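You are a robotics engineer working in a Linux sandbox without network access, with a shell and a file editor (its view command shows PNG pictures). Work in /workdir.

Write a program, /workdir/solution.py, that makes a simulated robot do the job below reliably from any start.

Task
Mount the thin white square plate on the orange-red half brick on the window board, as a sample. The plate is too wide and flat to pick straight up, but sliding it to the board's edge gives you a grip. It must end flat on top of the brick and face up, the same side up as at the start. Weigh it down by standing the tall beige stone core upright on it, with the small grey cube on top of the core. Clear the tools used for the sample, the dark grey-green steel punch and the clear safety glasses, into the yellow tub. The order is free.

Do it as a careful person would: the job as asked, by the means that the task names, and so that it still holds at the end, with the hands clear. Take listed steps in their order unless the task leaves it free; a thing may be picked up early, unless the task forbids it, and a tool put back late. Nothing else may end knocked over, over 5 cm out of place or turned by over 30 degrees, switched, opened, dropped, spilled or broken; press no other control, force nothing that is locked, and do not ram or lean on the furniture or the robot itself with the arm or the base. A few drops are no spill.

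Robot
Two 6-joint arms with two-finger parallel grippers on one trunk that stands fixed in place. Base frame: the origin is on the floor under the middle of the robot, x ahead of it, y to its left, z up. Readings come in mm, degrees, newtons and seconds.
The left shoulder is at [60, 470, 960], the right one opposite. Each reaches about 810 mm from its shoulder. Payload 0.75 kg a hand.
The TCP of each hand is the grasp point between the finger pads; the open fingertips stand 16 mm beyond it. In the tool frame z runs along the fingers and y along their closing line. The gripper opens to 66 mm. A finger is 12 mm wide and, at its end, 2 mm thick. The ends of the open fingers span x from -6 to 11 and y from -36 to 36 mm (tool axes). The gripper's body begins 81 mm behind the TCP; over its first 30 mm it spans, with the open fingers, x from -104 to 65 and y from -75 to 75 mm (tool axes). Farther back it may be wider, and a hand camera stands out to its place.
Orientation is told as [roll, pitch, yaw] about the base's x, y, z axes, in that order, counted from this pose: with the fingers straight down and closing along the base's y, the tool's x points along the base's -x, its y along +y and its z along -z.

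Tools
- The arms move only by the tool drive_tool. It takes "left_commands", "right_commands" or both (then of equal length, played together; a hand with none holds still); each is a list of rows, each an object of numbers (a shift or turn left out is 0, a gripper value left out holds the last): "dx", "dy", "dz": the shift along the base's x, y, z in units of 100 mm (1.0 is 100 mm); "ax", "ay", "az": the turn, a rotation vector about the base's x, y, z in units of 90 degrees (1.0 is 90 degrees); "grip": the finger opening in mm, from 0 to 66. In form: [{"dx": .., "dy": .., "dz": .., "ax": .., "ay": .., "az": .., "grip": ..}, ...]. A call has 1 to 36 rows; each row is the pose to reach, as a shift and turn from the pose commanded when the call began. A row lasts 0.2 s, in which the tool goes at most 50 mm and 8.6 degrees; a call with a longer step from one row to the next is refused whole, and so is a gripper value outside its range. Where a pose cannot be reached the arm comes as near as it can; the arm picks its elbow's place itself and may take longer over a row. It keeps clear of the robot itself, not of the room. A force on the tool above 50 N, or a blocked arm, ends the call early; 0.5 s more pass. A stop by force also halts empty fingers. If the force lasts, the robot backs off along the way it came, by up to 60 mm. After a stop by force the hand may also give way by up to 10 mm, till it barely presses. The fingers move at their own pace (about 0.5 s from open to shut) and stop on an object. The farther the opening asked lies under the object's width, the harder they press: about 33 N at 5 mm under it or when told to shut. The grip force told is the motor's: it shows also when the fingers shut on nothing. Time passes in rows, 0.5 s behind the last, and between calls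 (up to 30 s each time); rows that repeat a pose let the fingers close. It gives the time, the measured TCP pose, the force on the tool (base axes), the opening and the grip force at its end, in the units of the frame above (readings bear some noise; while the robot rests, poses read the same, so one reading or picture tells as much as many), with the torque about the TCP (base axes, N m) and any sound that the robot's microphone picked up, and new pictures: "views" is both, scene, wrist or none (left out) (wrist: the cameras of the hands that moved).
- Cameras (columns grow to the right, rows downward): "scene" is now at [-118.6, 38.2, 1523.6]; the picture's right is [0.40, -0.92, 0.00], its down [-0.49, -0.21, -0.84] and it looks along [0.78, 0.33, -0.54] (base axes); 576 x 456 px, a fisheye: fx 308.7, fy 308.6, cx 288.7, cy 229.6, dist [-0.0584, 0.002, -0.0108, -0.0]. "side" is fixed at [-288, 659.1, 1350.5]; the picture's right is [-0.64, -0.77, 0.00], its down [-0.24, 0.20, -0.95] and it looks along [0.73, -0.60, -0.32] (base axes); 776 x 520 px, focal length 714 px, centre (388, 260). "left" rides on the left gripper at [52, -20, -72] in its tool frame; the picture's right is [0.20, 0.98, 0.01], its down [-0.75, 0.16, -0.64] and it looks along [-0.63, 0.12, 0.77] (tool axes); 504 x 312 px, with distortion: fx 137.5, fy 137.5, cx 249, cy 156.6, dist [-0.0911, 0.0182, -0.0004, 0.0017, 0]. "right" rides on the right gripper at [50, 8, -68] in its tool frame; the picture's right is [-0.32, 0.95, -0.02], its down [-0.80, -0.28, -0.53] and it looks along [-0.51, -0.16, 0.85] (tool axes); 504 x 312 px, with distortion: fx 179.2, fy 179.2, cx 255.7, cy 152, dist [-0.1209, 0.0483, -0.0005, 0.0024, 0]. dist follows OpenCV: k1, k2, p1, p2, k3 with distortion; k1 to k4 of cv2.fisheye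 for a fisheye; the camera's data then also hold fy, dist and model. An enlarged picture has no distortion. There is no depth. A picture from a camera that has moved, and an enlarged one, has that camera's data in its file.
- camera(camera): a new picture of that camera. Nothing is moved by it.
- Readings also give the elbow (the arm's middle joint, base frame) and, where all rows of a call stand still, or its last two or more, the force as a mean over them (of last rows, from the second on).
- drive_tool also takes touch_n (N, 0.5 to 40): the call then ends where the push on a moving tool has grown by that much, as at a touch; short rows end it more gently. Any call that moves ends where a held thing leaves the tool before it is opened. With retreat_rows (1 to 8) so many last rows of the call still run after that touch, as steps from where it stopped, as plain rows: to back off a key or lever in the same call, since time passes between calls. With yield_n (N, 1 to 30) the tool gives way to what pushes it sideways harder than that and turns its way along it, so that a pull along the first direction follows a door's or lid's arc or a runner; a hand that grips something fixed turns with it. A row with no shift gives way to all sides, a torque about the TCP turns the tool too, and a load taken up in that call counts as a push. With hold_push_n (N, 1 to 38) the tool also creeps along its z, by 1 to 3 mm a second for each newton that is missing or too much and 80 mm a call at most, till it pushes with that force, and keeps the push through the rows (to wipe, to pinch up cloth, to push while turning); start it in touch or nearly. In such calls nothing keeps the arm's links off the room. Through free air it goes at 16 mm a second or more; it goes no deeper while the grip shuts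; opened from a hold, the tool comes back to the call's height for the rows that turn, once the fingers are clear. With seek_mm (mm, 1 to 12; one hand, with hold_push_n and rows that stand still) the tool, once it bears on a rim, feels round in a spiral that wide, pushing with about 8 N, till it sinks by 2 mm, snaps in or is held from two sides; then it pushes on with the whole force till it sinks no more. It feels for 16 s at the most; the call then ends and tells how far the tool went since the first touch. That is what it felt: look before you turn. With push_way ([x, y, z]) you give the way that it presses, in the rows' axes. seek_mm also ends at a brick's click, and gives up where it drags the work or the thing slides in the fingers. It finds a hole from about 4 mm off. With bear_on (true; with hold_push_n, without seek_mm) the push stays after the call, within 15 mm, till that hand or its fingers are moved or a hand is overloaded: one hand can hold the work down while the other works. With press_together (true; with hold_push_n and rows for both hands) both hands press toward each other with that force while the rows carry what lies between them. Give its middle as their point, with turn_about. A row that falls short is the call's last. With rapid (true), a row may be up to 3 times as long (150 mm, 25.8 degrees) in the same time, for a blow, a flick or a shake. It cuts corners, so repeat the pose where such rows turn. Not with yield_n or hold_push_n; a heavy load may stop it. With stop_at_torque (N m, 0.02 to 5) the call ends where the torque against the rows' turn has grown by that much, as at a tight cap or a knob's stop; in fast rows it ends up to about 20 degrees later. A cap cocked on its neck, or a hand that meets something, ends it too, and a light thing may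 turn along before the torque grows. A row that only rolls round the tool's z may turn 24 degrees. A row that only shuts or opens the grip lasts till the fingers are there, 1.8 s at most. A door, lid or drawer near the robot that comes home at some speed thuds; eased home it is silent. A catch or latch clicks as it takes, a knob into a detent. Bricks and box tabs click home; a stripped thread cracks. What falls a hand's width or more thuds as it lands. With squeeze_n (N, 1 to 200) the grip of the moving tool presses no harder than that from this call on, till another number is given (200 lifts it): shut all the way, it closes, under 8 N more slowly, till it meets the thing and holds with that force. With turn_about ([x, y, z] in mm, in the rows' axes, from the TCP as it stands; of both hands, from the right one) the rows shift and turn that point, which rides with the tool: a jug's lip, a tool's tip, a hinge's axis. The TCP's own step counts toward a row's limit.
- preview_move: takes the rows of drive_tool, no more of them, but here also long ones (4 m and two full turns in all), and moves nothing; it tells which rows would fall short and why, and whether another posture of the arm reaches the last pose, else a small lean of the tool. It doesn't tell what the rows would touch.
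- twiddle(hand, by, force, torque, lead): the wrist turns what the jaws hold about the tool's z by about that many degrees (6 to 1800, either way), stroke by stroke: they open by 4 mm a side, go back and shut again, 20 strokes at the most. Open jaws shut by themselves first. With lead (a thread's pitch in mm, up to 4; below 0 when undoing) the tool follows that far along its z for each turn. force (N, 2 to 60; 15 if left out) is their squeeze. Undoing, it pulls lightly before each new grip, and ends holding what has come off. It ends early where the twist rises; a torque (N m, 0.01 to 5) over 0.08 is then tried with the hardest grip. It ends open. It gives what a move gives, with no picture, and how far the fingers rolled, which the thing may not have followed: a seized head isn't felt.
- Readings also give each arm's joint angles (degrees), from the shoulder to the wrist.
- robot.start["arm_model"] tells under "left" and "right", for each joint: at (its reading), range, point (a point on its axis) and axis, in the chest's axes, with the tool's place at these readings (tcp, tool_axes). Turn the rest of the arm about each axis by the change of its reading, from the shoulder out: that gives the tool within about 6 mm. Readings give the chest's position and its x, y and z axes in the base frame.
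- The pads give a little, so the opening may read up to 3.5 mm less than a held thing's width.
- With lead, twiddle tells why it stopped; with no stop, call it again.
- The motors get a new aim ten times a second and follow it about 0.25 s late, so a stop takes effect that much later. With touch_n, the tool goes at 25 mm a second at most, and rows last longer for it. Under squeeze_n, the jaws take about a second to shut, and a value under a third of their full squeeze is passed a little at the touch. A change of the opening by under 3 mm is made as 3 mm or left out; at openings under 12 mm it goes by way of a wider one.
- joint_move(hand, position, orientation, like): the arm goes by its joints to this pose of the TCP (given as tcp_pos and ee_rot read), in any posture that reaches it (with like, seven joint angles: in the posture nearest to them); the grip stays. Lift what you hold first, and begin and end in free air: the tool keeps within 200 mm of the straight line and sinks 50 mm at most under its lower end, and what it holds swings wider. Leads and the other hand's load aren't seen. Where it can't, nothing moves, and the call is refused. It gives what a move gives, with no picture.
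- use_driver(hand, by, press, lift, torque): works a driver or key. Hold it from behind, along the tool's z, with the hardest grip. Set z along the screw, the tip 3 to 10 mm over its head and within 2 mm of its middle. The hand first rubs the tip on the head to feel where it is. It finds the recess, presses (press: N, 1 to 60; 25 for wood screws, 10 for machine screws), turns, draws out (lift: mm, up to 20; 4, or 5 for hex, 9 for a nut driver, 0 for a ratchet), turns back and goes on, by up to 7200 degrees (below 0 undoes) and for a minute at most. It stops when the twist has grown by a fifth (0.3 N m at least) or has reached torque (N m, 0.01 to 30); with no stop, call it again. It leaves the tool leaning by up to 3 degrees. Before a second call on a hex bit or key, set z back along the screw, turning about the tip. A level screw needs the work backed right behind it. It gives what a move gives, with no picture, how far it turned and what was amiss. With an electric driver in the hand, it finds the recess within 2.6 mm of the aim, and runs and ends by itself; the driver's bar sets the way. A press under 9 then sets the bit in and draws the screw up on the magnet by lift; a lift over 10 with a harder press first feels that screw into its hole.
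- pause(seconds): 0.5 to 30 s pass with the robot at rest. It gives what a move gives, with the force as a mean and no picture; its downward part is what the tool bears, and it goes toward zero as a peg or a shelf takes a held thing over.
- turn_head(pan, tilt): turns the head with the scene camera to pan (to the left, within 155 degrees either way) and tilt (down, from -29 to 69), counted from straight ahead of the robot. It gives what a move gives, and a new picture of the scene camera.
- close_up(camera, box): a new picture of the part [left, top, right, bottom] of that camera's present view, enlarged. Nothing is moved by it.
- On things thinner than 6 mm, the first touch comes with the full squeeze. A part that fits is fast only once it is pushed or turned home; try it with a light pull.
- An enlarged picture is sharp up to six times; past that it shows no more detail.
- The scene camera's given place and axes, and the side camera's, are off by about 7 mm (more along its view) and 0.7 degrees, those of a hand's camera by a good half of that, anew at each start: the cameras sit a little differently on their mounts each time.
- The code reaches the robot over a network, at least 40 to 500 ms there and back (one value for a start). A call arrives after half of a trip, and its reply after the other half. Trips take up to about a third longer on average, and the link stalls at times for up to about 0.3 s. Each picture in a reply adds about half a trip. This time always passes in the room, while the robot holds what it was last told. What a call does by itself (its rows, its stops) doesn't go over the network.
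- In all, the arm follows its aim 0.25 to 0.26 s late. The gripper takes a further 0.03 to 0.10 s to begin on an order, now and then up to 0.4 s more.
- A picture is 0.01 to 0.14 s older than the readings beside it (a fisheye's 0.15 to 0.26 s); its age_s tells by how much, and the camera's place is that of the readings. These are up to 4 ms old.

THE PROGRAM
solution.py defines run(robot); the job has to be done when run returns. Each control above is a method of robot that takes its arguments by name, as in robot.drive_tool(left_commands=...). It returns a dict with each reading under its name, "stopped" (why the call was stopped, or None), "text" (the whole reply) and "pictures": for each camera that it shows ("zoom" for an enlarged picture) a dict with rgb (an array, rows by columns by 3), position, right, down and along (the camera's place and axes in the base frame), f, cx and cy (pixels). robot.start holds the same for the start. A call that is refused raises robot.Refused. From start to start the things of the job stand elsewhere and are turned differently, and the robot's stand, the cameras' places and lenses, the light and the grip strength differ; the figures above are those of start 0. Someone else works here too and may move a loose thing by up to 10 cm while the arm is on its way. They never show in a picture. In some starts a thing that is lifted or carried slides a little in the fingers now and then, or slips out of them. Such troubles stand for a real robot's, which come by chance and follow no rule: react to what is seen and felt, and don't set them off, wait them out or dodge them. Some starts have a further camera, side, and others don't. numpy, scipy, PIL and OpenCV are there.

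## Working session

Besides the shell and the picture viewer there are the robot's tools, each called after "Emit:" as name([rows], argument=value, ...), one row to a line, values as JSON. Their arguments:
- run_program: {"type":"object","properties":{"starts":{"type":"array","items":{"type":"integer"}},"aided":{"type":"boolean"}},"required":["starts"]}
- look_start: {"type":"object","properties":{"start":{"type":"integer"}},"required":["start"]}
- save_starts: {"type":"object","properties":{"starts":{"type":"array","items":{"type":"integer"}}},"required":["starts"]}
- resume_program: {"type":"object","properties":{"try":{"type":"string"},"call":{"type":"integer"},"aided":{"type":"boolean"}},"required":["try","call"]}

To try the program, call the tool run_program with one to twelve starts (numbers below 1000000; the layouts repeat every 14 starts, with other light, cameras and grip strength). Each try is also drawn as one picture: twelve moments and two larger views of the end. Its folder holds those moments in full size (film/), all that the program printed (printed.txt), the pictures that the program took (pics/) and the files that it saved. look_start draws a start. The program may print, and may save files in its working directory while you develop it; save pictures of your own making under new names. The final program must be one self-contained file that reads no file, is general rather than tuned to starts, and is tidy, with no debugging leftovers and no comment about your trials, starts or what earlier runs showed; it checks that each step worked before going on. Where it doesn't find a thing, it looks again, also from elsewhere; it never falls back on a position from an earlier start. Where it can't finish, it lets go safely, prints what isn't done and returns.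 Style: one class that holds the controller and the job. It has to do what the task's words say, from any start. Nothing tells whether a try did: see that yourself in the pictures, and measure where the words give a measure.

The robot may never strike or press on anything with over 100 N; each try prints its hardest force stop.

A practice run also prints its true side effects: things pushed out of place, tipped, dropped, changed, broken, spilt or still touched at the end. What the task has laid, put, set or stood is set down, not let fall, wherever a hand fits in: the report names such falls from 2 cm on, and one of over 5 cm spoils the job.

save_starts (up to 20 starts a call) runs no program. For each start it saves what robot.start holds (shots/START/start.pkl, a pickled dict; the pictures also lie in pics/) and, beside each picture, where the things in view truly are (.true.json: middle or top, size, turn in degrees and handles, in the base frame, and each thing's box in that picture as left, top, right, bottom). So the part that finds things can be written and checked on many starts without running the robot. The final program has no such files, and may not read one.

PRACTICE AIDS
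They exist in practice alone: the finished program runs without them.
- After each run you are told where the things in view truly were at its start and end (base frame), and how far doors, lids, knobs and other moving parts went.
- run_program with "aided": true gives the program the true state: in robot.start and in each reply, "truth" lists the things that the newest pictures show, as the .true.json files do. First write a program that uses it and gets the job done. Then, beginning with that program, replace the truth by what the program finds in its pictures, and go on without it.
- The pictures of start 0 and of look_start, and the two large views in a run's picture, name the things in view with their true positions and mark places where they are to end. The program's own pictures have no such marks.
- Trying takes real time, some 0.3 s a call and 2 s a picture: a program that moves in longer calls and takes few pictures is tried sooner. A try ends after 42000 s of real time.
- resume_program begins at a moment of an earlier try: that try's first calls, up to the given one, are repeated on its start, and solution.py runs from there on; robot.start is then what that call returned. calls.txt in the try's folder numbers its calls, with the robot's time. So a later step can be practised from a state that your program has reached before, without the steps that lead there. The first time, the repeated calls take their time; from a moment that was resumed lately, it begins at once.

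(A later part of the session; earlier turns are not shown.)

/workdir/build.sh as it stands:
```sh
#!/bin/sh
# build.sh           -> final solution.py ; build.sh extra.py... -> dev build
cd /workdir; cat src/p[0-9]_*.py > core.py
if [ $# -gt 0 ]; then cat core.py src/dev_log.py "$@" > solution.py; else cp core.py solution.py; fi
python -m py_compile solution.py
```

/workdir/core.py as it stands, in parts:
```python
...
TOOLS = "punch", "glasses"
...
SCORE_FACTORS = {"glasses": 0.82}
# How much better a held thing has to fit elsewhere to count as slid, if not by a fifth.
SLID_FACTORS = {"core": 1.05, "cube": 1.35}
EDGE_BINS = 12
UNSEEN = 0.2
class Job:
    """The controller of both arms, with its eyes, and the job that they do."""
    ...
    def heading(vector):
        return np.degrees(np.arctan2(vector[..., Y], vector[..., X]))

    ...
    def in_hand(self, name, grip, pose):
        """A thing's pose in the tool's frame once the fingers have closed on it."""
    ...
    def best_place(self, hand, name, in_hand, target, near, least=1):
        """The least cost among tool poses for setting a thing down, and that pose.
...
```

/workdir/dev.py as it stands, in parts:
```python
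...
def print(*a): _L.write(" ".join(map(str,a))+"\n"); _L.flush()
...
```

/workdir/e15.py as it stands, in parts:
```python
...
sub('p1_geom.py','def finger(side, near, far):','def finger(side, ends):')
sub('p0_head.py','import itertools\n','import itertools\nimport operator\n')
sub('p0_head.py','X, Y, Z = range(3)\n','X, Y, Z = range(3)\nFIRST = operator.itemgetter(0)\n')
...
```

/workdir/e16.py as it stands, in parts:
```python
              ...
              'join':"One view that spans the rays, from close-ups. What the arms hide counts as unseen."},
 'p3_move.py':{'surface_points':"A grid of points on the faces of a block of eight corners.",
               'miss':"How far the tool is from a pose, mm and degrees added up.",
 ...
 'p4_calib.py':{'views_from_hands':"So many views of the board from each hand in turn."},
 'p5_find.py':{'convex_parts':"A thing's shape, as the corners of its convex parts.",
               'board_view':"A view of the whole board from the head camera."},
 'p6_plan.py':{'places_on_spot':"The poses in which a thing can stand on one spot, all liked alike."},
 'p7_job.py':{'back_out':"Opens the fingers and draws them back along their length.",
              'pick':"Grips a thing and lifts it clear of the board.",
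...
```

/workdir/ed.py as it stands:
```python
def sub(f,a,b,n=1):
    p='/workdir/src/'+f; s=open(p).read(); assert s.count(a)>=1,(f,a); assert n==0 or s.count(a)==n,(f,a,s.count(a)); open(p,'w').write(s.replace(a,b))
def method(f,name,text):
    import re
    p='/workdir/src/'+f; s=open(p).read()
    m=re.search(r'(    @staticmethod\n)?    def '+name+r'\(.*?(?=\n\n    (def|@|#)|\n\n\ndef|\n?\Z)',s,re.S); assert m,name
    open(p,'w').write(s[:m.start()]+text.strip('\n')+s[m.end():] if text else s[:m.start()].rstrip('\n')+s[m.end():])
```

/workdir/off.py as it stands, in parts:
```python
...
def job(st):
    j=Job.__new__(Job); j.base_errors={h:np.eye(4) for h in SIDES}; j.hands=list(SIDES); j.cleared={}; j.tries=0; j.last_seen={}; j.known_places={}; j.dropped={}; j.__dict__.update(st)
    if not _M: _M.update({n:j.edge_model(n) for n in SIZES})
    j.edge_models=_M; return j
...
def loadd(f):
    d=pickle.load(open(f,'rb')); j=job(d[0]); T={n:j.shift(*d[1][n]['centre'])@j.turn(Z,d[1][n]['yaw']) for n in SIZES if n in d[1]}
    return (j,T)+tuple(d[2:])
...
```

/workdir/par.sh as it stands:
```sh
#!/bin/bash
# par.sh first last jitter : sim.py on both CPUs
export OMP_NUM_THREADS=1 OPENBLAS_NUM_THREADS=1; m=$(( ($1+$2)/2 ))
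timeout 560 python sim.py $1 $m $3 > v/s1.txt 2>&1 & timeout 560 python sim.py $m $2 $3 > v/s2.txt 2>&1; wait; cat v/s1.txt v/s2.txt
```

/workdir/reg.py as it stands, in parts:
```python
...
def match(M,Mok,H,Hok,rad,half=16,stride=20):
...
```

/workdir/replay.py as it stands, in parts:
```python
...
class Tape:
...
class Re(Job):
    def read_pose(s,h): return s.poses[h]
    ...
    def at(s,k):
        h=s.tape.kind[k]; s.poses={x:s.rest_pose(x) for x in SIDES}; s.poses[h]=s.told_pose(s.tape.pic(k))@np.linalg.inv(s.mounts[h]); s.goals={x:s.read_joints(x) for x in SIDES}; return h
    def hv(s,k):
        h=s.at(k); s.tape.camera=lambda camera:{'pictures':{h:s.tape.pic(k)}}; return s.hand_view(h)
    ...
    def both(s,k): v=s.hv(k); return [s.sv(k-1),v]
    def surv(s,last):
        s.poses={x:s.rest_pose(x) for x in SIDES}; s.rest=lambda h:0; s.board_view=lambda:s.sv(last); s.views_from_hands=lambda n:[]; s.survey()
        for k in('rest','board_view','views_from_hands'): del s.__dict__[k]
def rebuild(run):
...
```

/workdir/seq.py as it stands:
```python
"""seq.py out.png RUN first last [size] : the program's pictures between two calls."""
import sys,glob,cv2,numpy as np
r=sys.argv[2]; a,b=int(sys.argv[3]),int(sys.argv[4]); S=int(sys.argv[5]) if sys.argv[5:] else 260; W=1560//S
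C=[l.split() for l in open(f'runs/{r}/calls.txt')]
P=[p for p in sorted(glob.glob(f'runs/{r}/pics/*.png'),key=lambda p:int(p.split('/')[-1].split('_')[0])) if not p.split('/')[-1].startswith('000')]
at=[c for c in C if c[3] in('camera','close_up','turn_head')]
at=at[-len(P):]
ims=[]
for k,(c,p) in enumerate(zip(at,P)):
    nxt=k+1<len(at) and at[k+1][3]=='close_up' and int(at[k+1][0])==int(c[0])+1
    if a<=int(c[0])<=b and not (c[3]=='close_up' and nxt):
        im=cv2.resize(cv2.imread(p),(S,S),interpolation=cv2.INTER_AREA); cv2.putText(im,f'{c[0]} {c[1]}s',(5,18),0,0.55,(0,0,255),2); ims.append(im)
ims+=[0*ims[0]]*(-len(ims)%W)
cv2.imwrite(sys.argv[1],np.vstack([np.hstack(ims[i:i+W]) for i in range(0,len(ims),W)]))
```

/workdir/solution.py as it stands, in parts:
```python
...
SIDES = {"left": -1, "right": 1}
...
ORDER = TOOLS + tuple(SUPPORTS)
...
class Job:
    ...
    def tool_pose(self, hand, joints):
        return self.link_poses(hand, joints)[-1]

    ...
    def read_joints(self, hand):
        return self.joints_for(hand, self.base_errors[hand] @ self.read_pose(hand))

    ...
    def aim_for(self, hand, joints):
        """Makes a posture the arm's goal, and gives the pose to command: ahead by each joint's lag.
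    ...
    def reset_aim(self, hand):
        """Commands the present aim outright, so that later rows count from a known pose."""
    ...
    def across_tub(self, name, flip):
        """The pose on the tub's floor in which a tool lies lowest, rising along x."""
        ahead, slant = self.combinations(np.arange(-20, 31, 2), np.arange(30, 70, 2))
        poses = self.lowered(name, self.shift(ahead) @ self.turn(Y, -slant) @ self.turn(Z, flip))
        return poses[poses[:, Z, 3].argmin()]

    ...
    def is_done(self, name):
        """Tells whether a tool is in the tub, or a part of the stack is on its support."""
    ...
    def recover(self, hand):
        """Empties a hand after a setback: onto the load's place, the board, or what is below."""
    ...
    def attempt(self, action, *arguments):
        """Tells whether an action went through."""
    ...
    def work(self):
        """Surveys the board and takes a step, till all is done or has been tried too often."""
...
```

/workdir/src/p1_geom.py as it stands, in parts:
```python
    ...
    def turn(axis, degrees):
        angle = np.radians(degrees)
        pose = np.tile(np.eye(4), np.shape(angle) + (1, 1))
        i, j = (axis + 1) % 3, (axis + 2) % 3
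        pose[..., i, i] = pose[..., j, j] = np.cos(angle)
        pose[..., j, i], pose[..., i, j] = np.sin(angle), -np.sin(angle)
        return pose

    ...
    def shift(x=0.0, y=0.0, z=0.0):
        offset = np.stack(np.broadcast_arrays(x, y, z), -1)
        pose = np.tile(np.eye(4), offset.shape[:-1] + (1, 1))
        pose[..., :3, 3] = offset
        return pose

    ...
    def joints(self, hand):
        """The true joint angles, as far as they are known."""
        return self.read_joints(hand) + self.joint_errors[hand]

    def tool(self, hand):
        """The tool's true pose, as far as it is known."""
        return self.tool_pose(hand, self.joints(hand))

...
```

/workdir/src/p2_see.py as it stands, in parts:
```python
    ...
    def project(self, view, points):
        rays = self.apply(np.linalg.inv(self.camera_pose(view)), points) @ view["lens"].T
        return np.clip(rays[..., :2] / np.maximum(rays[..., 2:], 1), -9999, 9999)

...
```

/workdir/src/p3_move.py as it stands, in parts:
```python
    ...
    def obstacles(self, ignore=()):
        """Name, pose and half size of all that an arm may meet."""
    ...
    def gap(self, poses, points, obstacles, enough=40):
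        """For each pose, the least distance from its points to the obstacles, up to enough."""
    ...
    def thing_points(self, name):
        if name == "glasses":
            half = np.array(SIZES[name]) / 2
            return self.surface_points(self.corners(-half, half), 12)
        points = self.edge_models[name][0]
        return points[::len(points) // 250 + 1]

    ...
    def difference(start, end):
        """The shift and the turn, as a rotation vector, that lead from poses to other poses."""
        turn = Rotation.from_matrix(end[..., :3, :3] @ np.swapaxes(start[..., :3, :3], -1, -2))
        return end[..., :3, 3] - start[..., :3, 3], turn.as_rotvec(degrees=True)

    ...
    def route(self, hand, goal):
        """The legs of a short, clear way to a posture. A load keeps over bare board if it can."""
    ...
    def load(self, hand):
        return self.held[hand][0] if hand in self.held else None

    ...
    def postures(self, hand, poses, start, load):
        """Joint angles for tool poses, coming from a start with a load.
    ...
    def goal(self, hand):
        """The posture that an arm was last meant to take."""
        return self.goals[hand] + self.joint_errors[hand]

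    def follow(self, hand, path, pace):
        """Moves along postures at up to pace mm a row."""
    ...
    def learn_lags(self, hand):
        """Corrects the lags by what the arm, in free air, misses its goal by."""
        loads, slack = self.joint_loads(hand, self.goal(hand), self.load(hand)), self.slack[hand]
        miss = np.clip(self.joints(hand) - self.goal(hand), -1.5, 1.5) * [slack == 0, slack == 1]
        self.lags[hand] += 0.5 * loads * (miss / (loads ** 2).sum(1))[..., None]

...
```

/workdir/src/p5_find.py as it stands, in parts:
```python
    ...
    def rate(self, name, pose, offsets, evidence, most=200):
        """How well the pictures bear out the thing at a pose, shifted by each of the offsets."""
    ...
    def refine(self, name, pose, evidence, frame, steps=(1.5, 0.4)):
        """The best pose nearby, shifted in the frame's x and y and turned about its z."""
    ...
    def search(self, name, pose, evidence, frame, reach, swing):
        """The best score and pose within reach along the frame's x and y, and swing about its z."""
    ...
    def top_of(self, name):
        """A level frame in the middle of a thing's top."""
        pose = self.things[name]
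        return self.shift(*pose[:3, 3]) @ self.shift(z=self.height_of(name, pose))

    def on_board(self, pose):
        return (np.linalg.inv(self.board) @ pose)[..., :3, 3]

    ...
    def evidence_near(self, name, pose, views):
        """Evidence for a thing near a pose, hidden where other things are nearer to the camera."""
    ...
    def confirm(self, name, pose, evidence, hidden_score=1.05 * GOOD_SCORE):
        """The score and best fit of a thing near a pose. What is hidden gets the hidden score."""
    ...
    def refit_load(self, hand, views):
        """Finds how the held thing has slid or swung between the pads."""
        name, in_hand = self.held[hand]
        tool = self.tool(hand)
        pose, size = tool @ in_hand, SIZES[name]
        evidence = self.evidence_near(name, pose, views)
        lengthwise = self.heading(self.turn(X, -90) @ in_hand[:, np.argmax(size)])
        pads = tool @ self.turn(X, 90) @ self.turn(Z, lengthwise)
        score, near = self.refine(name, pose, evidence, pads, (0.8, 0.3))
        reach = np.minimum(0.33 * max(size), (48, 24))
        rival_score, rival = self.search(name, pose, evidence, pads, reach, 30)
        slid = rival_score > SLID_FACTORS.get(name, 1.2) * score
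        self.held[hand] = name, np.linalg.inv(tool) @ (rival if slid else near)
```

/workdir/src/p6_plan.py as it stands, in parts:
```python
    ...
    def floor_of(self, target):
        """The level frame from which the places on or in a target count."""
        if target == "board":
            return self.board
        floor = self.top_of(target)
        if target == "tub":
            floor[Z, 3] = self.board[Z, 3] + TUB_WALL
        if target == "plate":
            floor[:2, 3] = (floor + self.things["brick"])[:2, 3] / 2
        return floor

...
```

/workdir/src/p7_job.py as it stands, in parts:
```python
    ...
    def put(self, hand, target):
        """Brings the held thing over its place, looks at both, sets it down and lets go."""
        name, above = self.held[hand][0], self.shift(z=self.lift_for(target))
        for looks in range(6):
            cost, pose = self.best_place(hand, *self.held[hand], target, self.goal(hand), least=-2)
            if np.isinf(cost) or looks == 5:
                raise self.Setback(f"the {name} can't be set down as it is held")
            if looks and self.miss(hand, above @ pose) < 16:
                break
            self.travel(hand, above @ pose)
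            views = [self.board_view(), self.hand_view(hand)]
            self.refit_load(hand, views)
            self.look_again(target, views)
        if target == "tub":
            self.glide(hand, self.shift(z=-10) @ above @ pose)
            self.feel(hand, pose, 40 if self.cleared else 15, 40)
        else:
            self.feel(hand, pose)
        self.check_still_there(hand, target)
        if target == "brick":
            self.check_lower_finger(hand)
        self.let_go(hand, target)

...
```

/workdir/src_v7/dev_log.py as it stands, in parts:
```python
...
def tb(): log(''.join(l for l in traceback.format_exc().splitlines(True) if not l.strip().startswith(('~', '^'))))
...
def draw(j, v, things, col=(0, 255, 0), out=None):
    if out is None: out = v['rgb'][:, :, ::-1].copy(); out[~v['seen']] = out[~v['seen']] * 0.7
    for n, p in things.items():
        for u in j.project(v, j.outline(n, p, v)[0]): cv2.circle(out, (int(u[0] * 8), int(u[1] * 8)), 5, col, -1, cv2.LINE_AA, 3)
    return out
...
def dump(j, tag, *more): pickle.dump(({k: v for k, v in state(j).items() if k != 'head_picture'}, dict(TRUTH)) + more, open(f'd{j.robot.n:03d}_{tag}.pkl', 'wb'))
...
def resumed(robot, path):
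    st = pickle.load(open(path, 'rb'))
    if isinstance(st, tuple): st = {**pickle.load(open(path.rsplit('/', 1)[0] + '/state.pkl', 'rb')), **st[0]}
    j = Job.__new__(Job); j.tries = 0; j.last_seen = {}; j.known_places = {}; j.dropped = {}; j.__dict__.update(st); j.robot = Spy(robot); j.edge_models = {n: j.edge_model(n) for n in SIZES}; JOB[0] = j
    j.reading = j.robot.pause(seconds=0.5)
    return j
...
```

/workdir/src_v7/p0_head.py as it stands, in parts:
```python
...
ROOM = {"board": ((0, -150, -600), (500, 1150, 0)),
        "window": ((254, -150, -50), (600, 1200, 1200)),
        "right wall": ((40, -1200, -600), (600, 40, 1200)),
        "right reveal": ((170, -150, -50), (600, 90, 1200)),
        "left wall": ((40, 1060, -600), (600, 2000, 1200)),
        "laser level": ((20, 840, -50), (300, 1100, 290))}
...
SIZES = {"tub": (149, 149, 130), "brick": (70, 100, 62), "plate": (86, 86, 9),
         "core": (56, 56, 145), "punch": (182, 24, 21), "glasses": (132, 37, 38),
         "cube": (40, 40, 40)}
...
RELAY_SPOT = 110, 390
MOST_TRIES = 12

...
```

View /workdir/v/t.png

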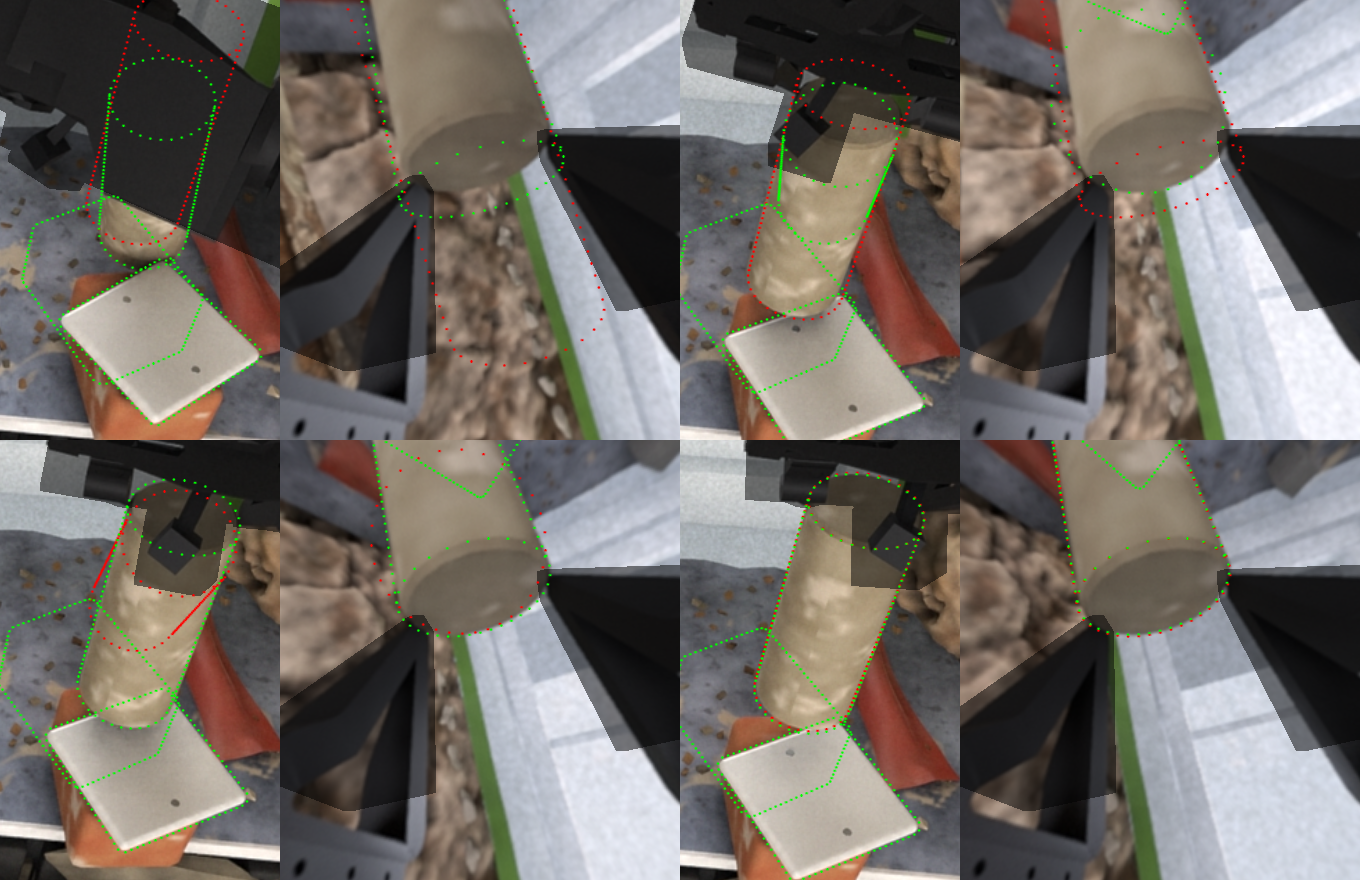

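```bash
cd /workdir && cat > t41.py <<'E'
from replay import *
j=job(pickle.load(open('v/s70104.pkl','rb'))); j.__class__=Re; j.tape=j.robot=Tape('029_start70104')
h=j.at(302); g=j.tool(h); ih0=j.in_hand('core',g,j.things.pop('core')); j.held[h]='core',ih0; j.w[h]=55
F=[ih0]
for k in(310,315,327,332): j.refit_load(h,j.both(k)); F.append(j.held[h][1])
pickle.dump(F,open('v/F.pkl','wb'))
for k in(310,315,327,332):
    v=j.both(k); t=j.tool(h); ev=j.evidence_near('core',t@ih0,v)
    print(k,[ '%.2f/%.2f'%tuple(j.rate('core',t@f,np.zeros((1,3)),[e])[0] for e in ev) for f in F], '%.3f'%j.refine('core',t@F[-1],ev,t@j.turn(X,90))[0])
for f in F: print(np.linalg.inv(f)[:3,3])
E
python t41.py; ls runs/02[4-7]*/d*_held.pkl | wc -l; grep -h "refit" runs/02[4-6]*/log.txt | awk '{print substr($2,1,3)}' | sort | uniq -c; grep -h "refit cor" runs/02[4-6]*/log.txt | cut -c1-140 | head -50
```

```text
310 ['0.12/0.19', '0.20/0.22', '0.13/0.23', '0.14/0.25', '0.15/0.25'] 0.212
315 ['0.20/0.15', '0.24/0.17', '0.35/0.25', '0.25/0.24', '0.24/0.24'] 0.276
327 ['0.17/0.15', '0.30/0.15', '0.14/0.20', '0.41/0.31', '0.39/0.31'] 0.355
332 ['0.14/0.13', '0.21/0.15', '0.08/0.24', '0.39/0.32', '0.40/0.33'] 0.363
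[ 1.4  0.4 25.9]
[ 7.   1.9 72. ]
[23.7  6.7 79.9]
[ 5.6  1.5 83.8]
[ 5.   1.3 84.8]
204
     38 cor
     40 cub
     33 gla
     31 pla
     46 pun
 refit cor[ 47 206 179]e[ 5 -3  1] moved [-0.5 -0.  -1.1] [-0.   1.2 -0. ] s:0.41 r:0.48 tilt 1
 refit cor[ 57 220 165]e[ 7 -2  0] moved [0.3 0.  0.2] [ 0.   0.2 -0. ] s:0.35 r:0.54 tilt 1
 refit cor[ 37 200 172]e[ 0  2 -1] moved [-0. -0.  0.] [-0.  -0.2 -0. ] s:0.35 r:0.48 tilt 1
 refit cor[ 72 231 171]e[ 3 -2  0] moved [ 0.   0.  -0.3] [-0.   0.1 -0. ] s:0.45 r:0.52 tilt 0
 refit cor[ 41 209 170]e[3 2 2] moved [-1.5  0.  -0.5] [ 0.  -0.3  0. ] s:0.53 l:0.42 tilt 1
 refit cor[ 42 206 151]e[-1  2  0] moved [1.8 0.  1.1] [ 0.   1.3 -0. ] s:0.35 l:0.43 tilt 2
 refit cor[ 47 208 179]e[1 3 3] moved [-2.7  0.  -1.9] [-0.  -0.3  0. ] s:0.45 l:0.38 tilt 1
 refit cor[ 58 231 174]e[ 5 -8 31] moved [ 0.   0.  -1.1] [ 0.  -1.7 -0. ] s:0.33 r:0.37 tilt 2
 refit cor[ 54 232 179]e[ 5 -9 28] moved [2.7 0.  0.6] [ 0.  -0.4 -0. ] s:0.33 r:0.38 tilt 1
 refit cor[ 56 233 158]e[ 5 -7  1] moved [22.8  0.  12. ] [0.  1.7 0. ] s:0.38 r:0.41 tilt 2
 refit cor[ 54 233 174]e[ 5 -7  1] moved [0.  0.  0.3] [-0.  -0.6 -0. ] s:0.38 r:0.41 tilt 1
 refit cor[ 95 205 171]e[ 2  4 -2] moved [ 1.6  0.  -0.8] [ 0.  -1.5  0. ] s:0.36 r:0.49 tilt 0
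 refit cor[ 71 239 173]e[ 2  2 -1] moved [ 1.9 -0.  -1.6] [ 0.  -0.4 -0. ] s:0.36 r:0.49 tilt 0
 refit cor[100 392  95]e[ 3  1 -1] moved [ 0.4 -0.  -0. ] [ 0.  -1.5 -0. ] s:0.37 r:0.57 tilt 0
 refit cor[ 47 232 175]e[ 2  0 -3] moved [ 5.1 -0.  -1.8] [ 0.  -7.3 -0. ] s:0.37 l:0.47 tilt 6
 refit cor[ 51 228 185]e[ 1  0 -2] moved [-0.5  0.  -0.1] [-0. -1.  0.] s:0.37 l:0.48 tilt 1
 refit cor[ 47 210 184]e[ 0 -3 -1] moved [-1.7 -0.   2.8] [ 0.   0.1 -0. ] s:0.37 r:0.50 tilt 0
 refit cor[ 39 209 177]e[ 2  3 -2] moved [ 2.1 -0.  -0.6] [-0.   1.2  0. ] s:0.35 l:0.53 tilt 1
 refit cor[ 71 218 166]e[-1  1 -1] moved [ 1.6 -0.  -1.3] [0.  0.3 0. ] s:0.36 l:0.49 tilt 2
 refit cor[ 74 217 174]e[-2  2  0] moved [-0.3  0.  -0.1] [0.  0.2 0. ] s:0.37 l:0.50 tilt 1
 refit cor[100 393  94]e[4 0 0] moved [ 1.2 -0.   1. ] [-0.   0.2 -0. ] s:0.36 r:0.51 tilt 0
 refit cor[ 49 232 180]e[ 2 -1  1] moved [ 0.3  0.  -2.1] [-0.   0.6 -0. ] s:0.37 l:0.48 tilt 0
 refit cor[ 47 205 186]e[ 7 -5 -1] moved [-1.   0.   0.5] [-0.   0.6  0. ] s:0.38 r:0.54 tilt 1
 refit cor[ 54 219 184]e[ 6 -1  0] moved [1.5 0.  0.1] [-0.  -0.6  0. ] s:0.35 r:0.51 tilt 0
 refit cor[ 40 202 184]e[-3  2  0] moved [-1.5  0.   1.5] [ 0.  -0.8 -0. ] s:0.35 r:0.45 tilt 0
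 refit cor[ 75 225 184]e[ 2 -3  2] moved [-1.3  0.   1.6] [ 0.   0.6 -0. ] s:0.34 r:0.41 tilt 1
 refit cor[ 87 210 186]e[ 4 -4  2] moved [-2.1 -0.   1. ] [0.  0.3 0. ] s:0.36 r:0.49 tilt 1
 refit cor[ 47 205 182]e[ 6 -4  0] moved [-0.4  0.   1.7] [-0.   0.2 -0. ] s:0.39 r:0.54 tilt 1
 refit cor[ 35 201 182]e[-3  2  0] moved [ 1.9  0.  -0.5] [-0.  -0.8 -0. ] s:0.35 r:0.45 tilt 0
 refit cor[ 40 213 180]e[ 2 -2  2] moved [ 2.8  0.  -1.6] [-0.  -2.1  0. ] s:0.37 r:0.44 tilt 4
 refit cor[ 88 211 185]e[ 3 -2  1] moved [-0.7  0.   0.8] [ 0.   0.6 -0. ] s:0.37 r:0.52 tilt 0
 refit cor[ 50 208 180]e[ 0  2 -3] moved [2.5 0.  2.1] [-0.  -0.1  0. ] s:0.49 l:0.50 tilt 0
 refit cor[ 47 206 184]e[1 3 4] moved [-2.5 -0.  -0.9] [0. 0. 0.] s:0.46 l:0.39 tilt 0
 refit cor[ 46 209 180]e[ 0  0 -2] moved [ 2.1 -0.   0.2] [ 0.  0. -0.] s:0.35 l:0.50 tilt 0
 refit cor[ 73 212 181]e[-4  3 -1] moved [ 3.2  0.  -2.4] [-0.   1.1 -0. ] s:0.36 l:0.39 tilt 0
 refit cor[ 57 232 180]e[ 3 -7  1] moved [-0.1  0.   1.4] [-0.   0.1 -0. ] s:0.37 r:0.51 tilt 1
 refit cor[ 99 205 184]e[1 2 0] moved [-0.5 -0.   0.6] [-0.  -0.3  0. ] s:0.39 r:0.57 tilt 0
 refit cor[ 71 236 181]e[ 5 -1 -3] moved [ 0.4 -0.  -0.7] [ 0.  -1.3 -0. ] s:0.37 r:0.54 tilt 0
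```

```bash
cd /workdir && python - <<'E'
import glob,re,numpy as np
for f in sorted(glob.glob('runs/02[2-7]*/log.txt')):
    for l in open(f):
        m=re.match(r' refit (\w+)\[(.*?)\]e?(\[.*?\])? moved \[(.*?)\] \[(.*?)\]',l)
        if m:
            d=np.linalg.norm(np.array(m[4].split(),float)); r=np.linalg.norm(np.array(m[5].split(),float))
            if d>9 or r>12: print(f[5:-8],m[1],m[3],'d%.0f r%.0f'%(d,r),l[m.end():].strip())
E
python seq.py v/seq.png 029_start68 348 396 300; sed -n 350,396p runs/029_start68/calls.txt | awk '{printf "%s:%s:%s ", $1,$2,substr($4,1,2)}'
```

```text
022_start18 gla [-1  0  0] d26 r0 s:0.48 l:0.32 tilt 90
022_start21 cor [ 1  3 -1] d22 r1 s:0.37 l:0.46 tilt 1
024_start39 cor [ 5 -7  1] d26 r2 s:0.38 r:0.41 tilt 2
025_start42 gla [ 1 -2 -4] d11 r10 s:0.33 l:0.39 tilt 99
027_start48 pla [ 0 -1  2] d17 r2 s:0.67 r:0.27 tilt 4
027_start52 pla [-1  6  3] d17 r3 s:0.42 r:0.26 tilt 5
027_start55 pla [ 4  1 -2] d23 r2 s:0.74 l:0.23 tilt 2
350:764.4:cl 351:764.5:cl 352:778.0:dr 353:783.8:dr 354:785.0:dr 355:785.0:cl 356:785.1:cl 357:785.2:cl 358:785.4:ca 359:791.4:dr 360:792.4:dr 361:793.4:dr 362:794.7:dr 363:795.7:dr 364:796.7:dr 365:798.3:dr 366:799.4:dr 367:799.5:cl 368:799.6:ca 369:803.0:dr 370:805.1:dr 371:811.0:dr 372:818.0:dr 373:818.0:cl 374:818.1:cl 375:818.2:cl 376:818.4:ca 377:823.4:dr 378:824.3:dr 379:825.3:dr 380:827.1:dr 381:828.9:dr 382:830.6:dr 383:833.4:dr 384:834.4:dr 385:835.4:dr 386:836.5:dr 387:837.7:dr 388:838.9:dr 389:840.0:dr 390:841.2:dr 391:844.8:dr 392:851.4:dr 393:852.2:jo 394:852.2:cl 395:852.3:cl 396:852.4:cl 
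```

View /workdir/v/seq.png

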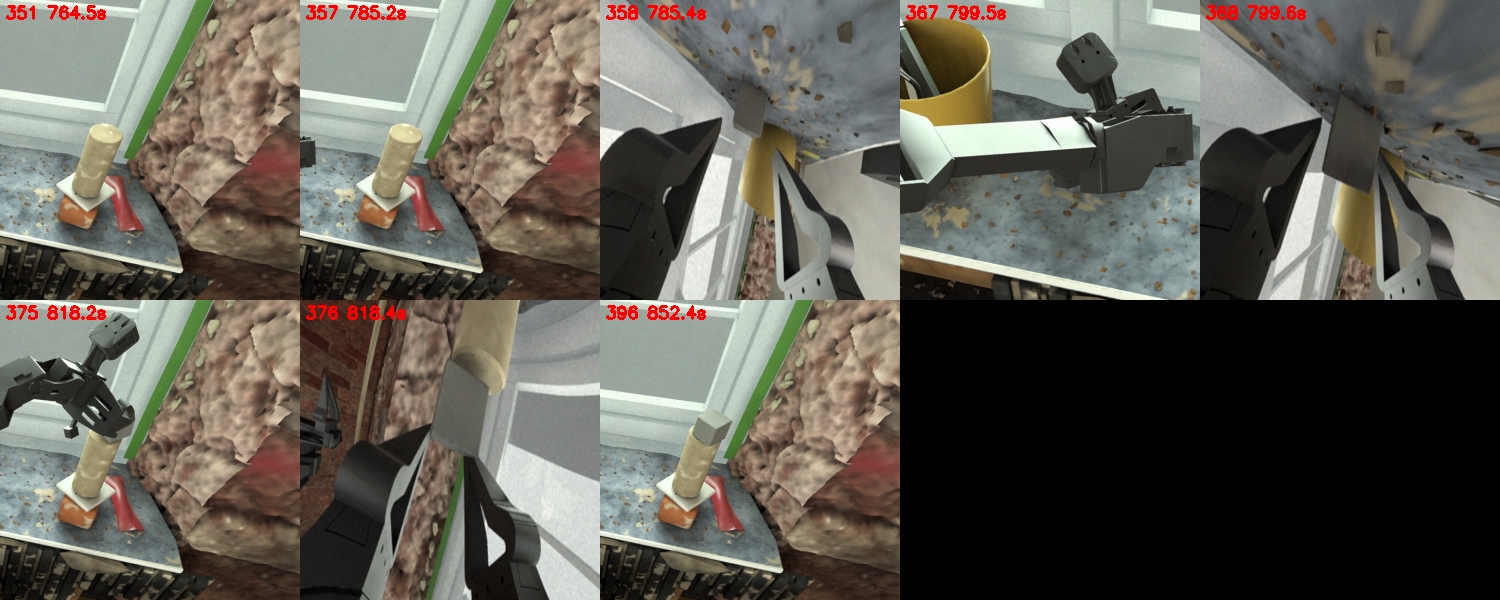

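```bash
cd /workdir && cat > t42.py <<'E'
from replay import *
if not os.path.exists('v/s68.pkl'):
    j=rebuild('029_start68'); K=j.tape.kind; S=[k for k in K if K[k]=='zoom' and k+1 not in K]; print(S)
    j.surv(S[1]); j.things['plate']=j.top_of('brick')@j.shift(z=4.5); j.cleared={n:j.shift(z=60)@j.turn(Y,90) for n in TOOLS}; j.surv(351)
    pickle.dump({k:v for k,v in j.__dict__.items() if k not in('tape','robot','edge_models')},open('v/s68.pkl','wb'))
j=job(pickle.load(open('v/s68.pkl','rb'))); j.__class__=Re; j.tape=j.robot=Tape('029_start68')
print({n:j.on_board(p).round() for n,p in j.things.items()})
v=j.both(358); p=j.things['cube']; _,j.things['cube']=j.confirm('cube',p,j.evidence_near('cube',p,v))
j.w['left']=62; v0=j.hv(368); h='left'; g=j.tool(h); print('grip',j.on_board(g),j.joints(h),'b%.0f l%.0f'%(j.heading(g[:3,2]),np.degrees(np.arccos(-g[2,2]))))
im0=draw(j,v0,{'cube':j.things['cube']})
j.held[h]='cube',j.in_hand('cube',g,j.things.pop('cube')); j.w[h]=39; ih0=j.held[h][1]
v=j.both(376); t=j.tool(h); before=t@ih0; j.refit_load(h,v); p=t@j.held[h][1]
print('tool',j.on_board(t),j.joints(h),'b%.0f l%.0f'%(j.heading(t[:3,2]),np.degrees(np.arccos(-t[2,2]))),'cube',j.on_board(p),'slid',*j.difference(before,p),[['%.2f'%j.confirm('cube',q,[e])[0] for e in j.evidence_near('cube',p,v)] for q in (before,p)])
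for ih in(ih0,j.held[h][1]): print(j.best_place(h,'cube',ih,'core',j.goal(h),least=-2)[0])
a,b=[draw(j,x,{'cube':p,'core':j.things['core']},out=draw(j,x,{'cube':before},(0,0,255))) for x in v]
u=j.project(v[0],[p[:3,3]])[0].astype(int); a=np.pad(a,((300,300),(300,300),(0,0)))[u[1]+190:u[1]+410,u[0]+190:u[0]+410]
cv2.imwrite('v/t.png',np.hstack([im0[:,100:500],cv2.resize(a,None,fx=2,fy=2),b[:,100:500]]))
E
python t42.py
```

```text
[10, 57, 82, 135, 194, 216, 261, 286, 326, 351, 396]
{'tub': array([159., 710.,  65.]), 'brick': array([ 99., 204.,  31.]), 'plate': array([100., 203.,  66.]), 'core': array([ 95., 205., 144.]), 'cube': array([172., 549.,  20.])}
grip [173.7 553.4  28.5] [ 49.8  46.7  65.6 -53.2  86.8 117.1] b53 l55
tool [ 87.9 199.6 274. ] [62.4 42.3 29.5 -1.3 46.8  2.8] b-61 l61 cube [ 87.2 199.5 247.5] slid [  0.2  -1.4 -17.8] [ 1.2  0.7 -0. ] [['0.28', '0.34'], ['0.35', '0.47']]
inf
inf
```

View /workdir/v/t.png

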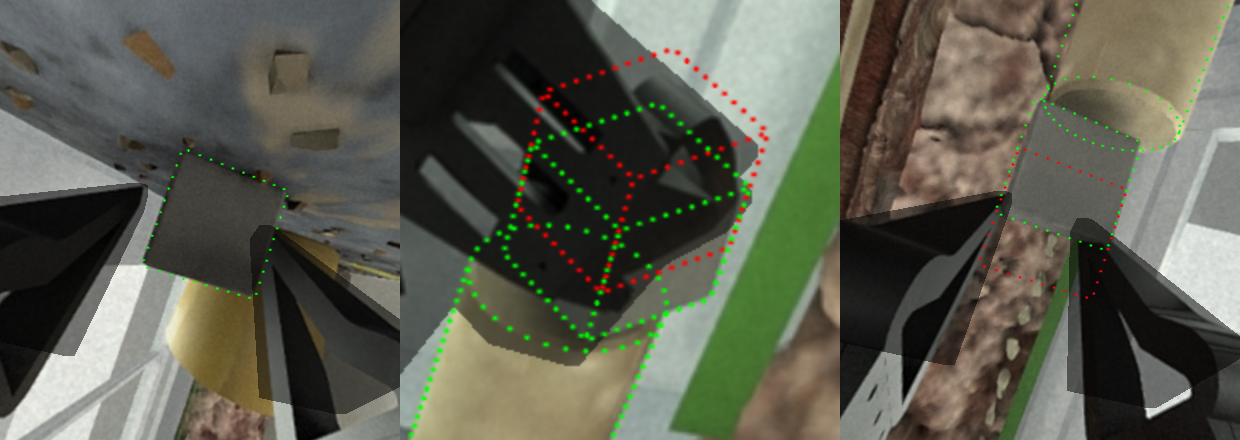

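```bash
cd /workdir && rm -rf src_v8 && cp -r src src_v8 && cat > e17.py <<'E'
from ed import *
method('p3_move.py','travel','''    def steps_beside_things(self, hand, leg):
        """How many postures of a leg would keep a load clear of the things, had it slid down."""
        name, in_hand = self.held[hand]
        slid = self.shift(z=-SIZES[name][Z] / 2) @ self.tool_pose(hand, leg) @ in_hand
        room = self.gap(slid, self.thing_points(name), self.obstacles((*ROOM, "table")))
        return int(np.cumprod(room > min(2, room[0] - 2)).sum())

    def travel(self, hand, pose, stop_short=False):
        """Moves the tool to a pose by a clear way, or stops short of taking a load over a thing."""
        self.trim = np.zeros(3)
        for leg in self.route(hand, self.postures(hand, pose, self.goal(hand), self.load(hand))):
            steps = self.steps_beside_things(hand, leg) if stop_short else len(leg)
            if steps > 1:
                self.follow(hand, leg[:steps], 24 if hand in self.held else 40)
                self.learn_lags(hand)
            if steps < len(leg):
                break
''')
sub('p7_job.py','''        for looks in range(6):''','''        for looks in range(MOST_LOOKS + 1):''')
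sub('p7_job.py','''looks == 5:''','''looks == MOST_LOOKS:''')
sub('p7_job.py','''            self.travel(hand, above @ pose)
''','''            # The core can slide down in the fingers by more than it is carried over things.
            self.travel(hand, above @ pose, stop_short=name == "core" and not looks)
''')
sub('p0_head.py','MOST_TRIES = 12','MOST_TRIES, MOST_LOOKS = 12, 6')
sub('p5_find.py','np.minimum(0.33 * max(size), (48, 24))','(68, 20) if name == "core" else np.minimum(0.33 * max(size), (48, 24))')
sub('p6_plan.py','''floor[:2, 3] = (floor + self.things["brick"])[:2, 3] / 2''','''floor[:2, 3] += np.clip((self.things["brick"] - floor)[:2, 3] / 2, -7, 7)''')
E
PYTHONPATH=/workdir python e17.py && ./build.sh && awk 'length>100' solution.py; cp solution_028.py solution.py
cat > t43.py <<'E'
from off import *
for f in sorted(glob.glob('runs/02[2-7]*/d*_held.pkl')):
    j,T,views=loadd(f); h=views[1]['camera']; n,ih=j.held[h]
    if n!='core': continue
    t=j.tool(h); j.refit_load(h,views); p=t@j.held[h][1]; d,r=j.difference(t@ih,p); e=(p-T[n])[:3,3]
    s='%s %.0f/%.0f e%.0f'%(f[5:-9].replace('start',''),np.linalg.norm(d),np.linalg.norm(r),e[2])
    # the same picture, had the core been gripped 55 mm lower
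    good=j.held[h][1]; up=np.sign(p[2,2]); j.held[h]=n,good@j.shift(z=55*up); j.refit_load(h,views)
    print(s,'back%.0f'%np.linalg.norm((j.held[h][1]-good)[:3,3]),end=' | ',flush=True)
E
timeout 570 python t43.py
```

```text
022_14/d309 4/1 e-1 back1 | 022_17/d308 3/1 e2 back0 | 022_18/d317 1/0 e1 back1 | 022_20/d289 2/0 e-2 back0 | 022_21/d298 78/36 e-57 back16 | 022_21/d303 0/0 e-2 back0 | 022_23/d322 2/1 e-2 back0 | 022_23/d327 0/0 e-2 back2 | 022_23/d334 0/0 e-4 back1 | 022_23/d339 0/0 e-2 back1 | 022_23/d344 1/0 e-3 back0 | 022_23/d355 5/1 e-1 back1 | 022_23/d395 3/1 e-2 back1 | 022_23/d400 0/0 e-1 back1 | 022_23/d405 1/1 e-2 back2 | 022_24/d273 5/1 e-3 back26 | 022_27/d370 1/1 e1 back0 | 022_27/d406 3/0 e-3 back0 | 024_29/d288 1/1 e1 back0 | 024_30/d289 1/0 e-0 back0 | 024_31/d291 0/0 e-1 back1 | 024_33/d274 0/0 e-0 back0 | 024_36/d229 2/0 e2 back0 | 024_37/d298 2/2 e-0 back0 | 024_37/d304 3/0 e3 back1 | 024_39/d284 26/8 e5 back3 | 024_39/d293 29/1 e1 back0 | 024_39/d302 26/2 e1 back0 | 024_39/d307 0/0 e1 back0 | 024_40/d271 0/1 e-1 back1 | 024_41/d327 2/1 e-1 back1 | 025_28/d284 0/2 e-1 back0 | 025_28/d320 5/7 e-3 back0 | 025_28/d325 1/1 e-2 back0 | 025_32/d303 3/0 e-1 back1 | 025_35/d311 2/1 e-2 back1 | 025_38/d283 2/0 e-1 back0 | 025_38/d288 0/0 e-0 back0 | 025_42/d292 2/0 e0 back1 | 025_42/d328 2/1 e1 back1 | 025_43/d299 1/1 e-1 back1 | 025_44/d274 2/1 e-0 back2 | 025_45/d471 2/1 e0 back0 | 025_47/d288 2/1 e2 back2 | 026_34/d326 2/0 e2 back0 | 026_43/d285 2/0 e-0 back1 | 026_45/d323 2/1 e-0 back0 | 026_46/d305 3/2 e2 back1 | 026_48/d279 1/1 e1 back0 | 026_49/d281 3/0 e-3 back0 | 026_50/d260 3/0 e4 back0 | 026_51/d322 2/0 e-2 back3 | 026_52/d277 4/1 e-1 back1 | 026_53/d356 1/0 e1 back0 | 026_54/d278 1/0 e-0 back1 | 026_55/d301 1/1 e-3 back0 | 027_52/d439 7/1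 e-3 back0 | 027_55/d379 3/1 e-3 back5 | 
```

```bash
cd /workdir && cat > e18.py <<'E'
from ed import *
sub('p5_find.py','''        reach = (68, 20) if name == "core" else np.minimum(0.33 * max(size), (48, 24))
        rival_score, rival = self.search(name, pose, evidence, pads, reach, 30)
        slid = rival_score > SLID_FACTORS.get(name, 1.2) * score
''','''        reach, swing, factor = SLIDES[name]
        rival_score, rival = self.search(name, pose, evidence, pads, reach, swing)
        slid = rival_score > factor * score
''')
sub('p5_find.py','''        pose, size = tool @ in_hand, SIZES[name]
''','''        pose = tool @ in_hand
''')
sub('p5_find.py','np.argmax(size)]','np.argmax(SIZES[name])]')
sub('p0_head.py','''# How much better a held thing has to fit elsewhere to count as slid, if not by a fifth.
SLID_FACTORS = {"core": 1.05, "cube": 1.35}
''','''# How far a held thing may slide, lengthwise and crosswise, how far it may swing, and how much
# better it has to fit there to count as slid.
SLIDES = {"plate": ((28, 24), 30, 1.2), "core": ((64, 16), 12, 1.05), "punch": ((48, 24), 30, 1.2),
          "glasses": ((44, 24), 30, 1.2), "cube": ((14, 14), 30, 1.35)}
''')
E
cp core.py core_old.py; PYTHONPATH=/workdir python e18.py && ./build.sh && awk 'length>100' solution.py; cp solution_028.py solution.py
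cat > t44.py <<'E'
from off import *
import solution_028 as old
k=0
for f in sorted(glob.glob('runs/02[4-7]*/d*_held.pkl')+glob.glob('runs/022_start18/d*_held.pkl')):
    j,T,views=loadd(f); h=views[1]['camera']; n,ih=j.held[h]
    if n in('core','punch'): continue
    t=j.tool(h); old.Job.refit_load(j,h,views); a=t@j.held[h][1]; j.held[h]=n,ih; j.refit_load(h,views); b=t@j.held[h][1]; k+=1
    if np.linalg.norm((a-b)[:3,3])>2: print(f[5:-9],n,'old',(a-T[n])[:3,3],'new',(b-T[n])[:3,3],flush=True)
print(k,'compared')
E
export OMP_NUM_THREADS=1; timeout 570 python t44.py > v/t44.txt 2>&1 & timeout 570 python t43.py | tr '|' '\n' | grep -v -E " [0-7]/[0-7] e-?[0-4] back[0-3] "; wait; cat v/t44.txt
```

```text
 022_21/d298 22/1 e-1 back0 
 024_39/d284 27/3 e3 back0 
 024_39/d293 29/1 e1 back0 
 024_39/d302 26/2 e1 back0 
 027_55/d379 3/1 e-3 back5 
 
118 compared
```

```bash
cd /workdir && python t41.py | tail -5; python t42.py | tail -3
```

```text
[ 1.4  0.4 25.9]
[ 6.7  1.8 84. ]
[ 4.6  1.2 86.2]
[ 6.5  1.8 83.6]
[ 4.8  1.3 85. ]
tool [ 87.9 199.6 274. ] [62.4 42.3 29.5 -1.3 46.8  2.8] b-61 l61 cube [ 87.3 199.4 247.3] slid [  0.3  -1.5 -17.9] [ 1.4  0.8 -0. ] [['0.28', '0.34'], ['0.34', '0.49']]
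inf
inf
```

```bash
cd /workdir; WAY=1 ./par.sh 11 25 1 2>&1 | sed -E 's/\| pun.*\| (cor[0-9]+ @[^|]*\| cub)/.. \1/' | cut -c1-190
```

```text
11 L3 OK 49s .. cor98 @194,222 ~146,229,203 ~125,226,213 ~40,198,212 | cub @218,446 ~168,318,305 ~41,198,273
12 L14 OK 40s .. cor100 @210,213 ~153,217,221 ~146,219,220 ~55,240,210 | cub @181,557 ~158,400,305 ~55,240,273
13 L15 OK 71s | .. cor114 @155,284 ~171,280,235 ~134,271,232 ~130,262,230 ~47,247,228 | cub @195,438 ~120,344,305 ~45,248,273
14 L16 OK 63s .. cor100 @155,201 ~157,202,205 ~137,203,212 ~132,207,212 ~47,209,213 | cub @206,425 ~124,315,307 ~44,209,273
15 L18 OK 63s .. cor100 @167,243 ~191,225,206 ~149,215,211 ~135,211,214 ~55,215,214 | cub @209,524 ~171,364,307 ~55,215,273
16 L19 OK 51s .. cor100 @155,214 ~178,218,220 ~147,217,225 ~71,227,215 | cub @182,441 ~167,333,271 ~73,227,274
17 L21 OK 47s .. cor114 @183,246 ~119,227,242 ~38,202,226 | cub @217,483 ~166,347,304 ~37,203,272
18 L25 OK 58s .. cor112 @212,217 ~145,227,236 ~130,229,234 ~46,237,225 | cub @192,421 ~155,323,273 ~45,237,274
19 L20 OK 35s .. cor100 @207,262 ~176,249,224 ~169,245,223 ~90,211,214 | cub @211,420 ~190,319,199 ~190,319,269 ~88,212,272
20 L22 OK 50s .. cor100 @131,194 ~146,200,189 ~123,199,209 ~119,213,214 ~39,207,214 | cub @232,399 ~132,301,271 ~38,207,272
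21 L26 OK 59s .. cor100 @208,200 ~206,201,205 ~191,202,206 ~191,202,236 ~101,207,210 | cub @165,556 ~189,469,318 ~102,207,273
22 L3 OK 76s .. cor112 @191,219 ~155,204,220 ~131,195,224 ~42,190,224 | cub @216,452 RELAY ~100,389,57 | cub @100,389 ~113,289,238 ~125,192,273 ~46,190,273
23 L14 OK 50s .. cor98 @211,205 ~128,219,239 ~127,230,224 ~46,235,208 | cub @170,557 ~187,399,272 ~46,235,273
24 L15 OK 69s .. cor100 @162,286 ~165,286,205 ~130,281,216 ~109,274,215 ~45,253,211 | cub @189,445 ~157,350,270 ~46,252,273
```

```bash
cd /workdir && python - <<'E'
from replay import *
j=job(pickle.load(open('v/s70104.pkl','rb'))); j.__class__=Re; j.tape=j.robot=Tape('029_start70104')
h=j.at(302); g=j.tool(h); j.last_grip=g; j.held[h]='core',j.in_hand('core',g,j.things.pop('core')); j.last_seen.pop('core',None)
j.cleared={'punch':j.turn(Z,39)@j.across_tub('punch',0),'glasses':j.shift(18,-22,66)@j.turn(Y,90)}
pickle.dump({k:v for k,v in j.__dict__.items() if k not in('tape','robot','edge_models','poses','w')},open('v/st70104.pkl','wb'))
E
cat > x5.py <<'E'
def run(robot):
    try:
        j=resumed(robot,'/workdir/v/st70104.pkl'); h='right'
        j.goals={x:j.read_joints(x) for x in SIDES}; j.aims['left']=j.read_pose('left'); j.reset_aim('left')
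        j.slack[h]=np.full(6,0.5); j.aims[h]=j.aim_for(h,j.goal(h)); j.reset_aim(h)
        j.attempt(j.put,h,'plate')
        for x in list(j.held): j.recover(x)
        j.work(); print([n for n in ORDER if not j.is_done(n)])
    except Exception: tb(); raise
E
./build.sh x5.py
```

```text
(no output)
```

Emit:
resume_program(try="029_start70104", call=304, aided=true)

```text
start 70104: the program ran to its end; ended at 898 s after 97 calls; force stops 0; side effects: none; picture: runs/031_start70104/film.png
truly, at the start (base frame, mm): safety glasses middle [286.0, 203.0, 884.0], turned -87.0 degrees; rinsing tub middle [402.0, 402.0, 930.0], turned 82.0 degrees; masonry punch middle [370.0, 221.0, 875.0], turned -82.0 degrees; blank face plate middle [365.0, 51.0, 870.0], turned 76.0 degrees; half brick middle [350.0, -81.0, 896.0], turned -55.0 degrees; stone core middle [477.0, -25.0, 938.0], turned -134.0 degrees; cement mortar cube middle [473.0, 127.0, 885.0], turned -126.0 degrees; long batten middle [302.0, -1007.0, 978.0], turned -85.0 degrees; front window right casement middle [595.0, 64.0, 1447.0], turned to 0.0 degrees (shut 0.0, open 75.0); yellow card middle [260.0, 501.0, 866.0], its own corners [[232.0, 526.0, 865.0], [237.0, 471.0, 865.0], [287.0, 475.0, 865.0], [282.0, 530.0, 865.0]], 100% lying open
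truly, at the end (base frame, mm): safety glasses middle [423.0, 374.0, 935.0], turned 41.0 degrees; rinsing tub middle [405.0, 396.0, 930.0], turned 84.0 degrees; masonry punch middle [407.0, 401.0, 939.0], turned 39.0 degrees; blank face plate middle [348.0, -83.0, 932.0], turned 67.0 degrees; half brick middle [350.0, -81.0, 896.0], turned -55.0 degrees; stone core middle [350.0, -85.0, 1009.0], turned -131.0 degrees; cement mortar cube middle [346.0, -81.0, 1101.0], turned -156.0 degrees; yellow card middle [260.0, 501.0, 866.0], its own corners [[232.0, 526.0, 865.0], [237.0, 471.0, 865.0], [287.0, 475.0, 865.0], [282.0, 530.0, 865.0]], 100% lying open; laser level middle [334.0, 642.0, 986.0], turned -99.0 degrees; laser level power button middle [267.0, 653.0, 907.0], slid to -0.0 (shut 0.0, open 3.0); offcut of red cord middle [297.0, 759.0, 870.0]
truly, parts that move: front window right casement turns from 0 (shut) to 75 (open) degrees: 0 at the start, 0 to 0 on the way, 0 at the end; laser level head turns from 0 (shut) to 360 (open) degrees: 0 at the start, 0 to 0 on the way, 0 at the end; laser level power button slides from 0 (shut) to 3 (open) mm: -0 at the start, -0 to -0 on the way, -0 at the end; front window left casement turns from 0 (shut) to 75 (open) degrees: 0 at the start, 0 to 0 on the way, 0 at the end
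Setback: the right arm was stopped: stopped in row 7 (right hand): the held thing left the tool; the commanded pose is now the measured one
[]
```

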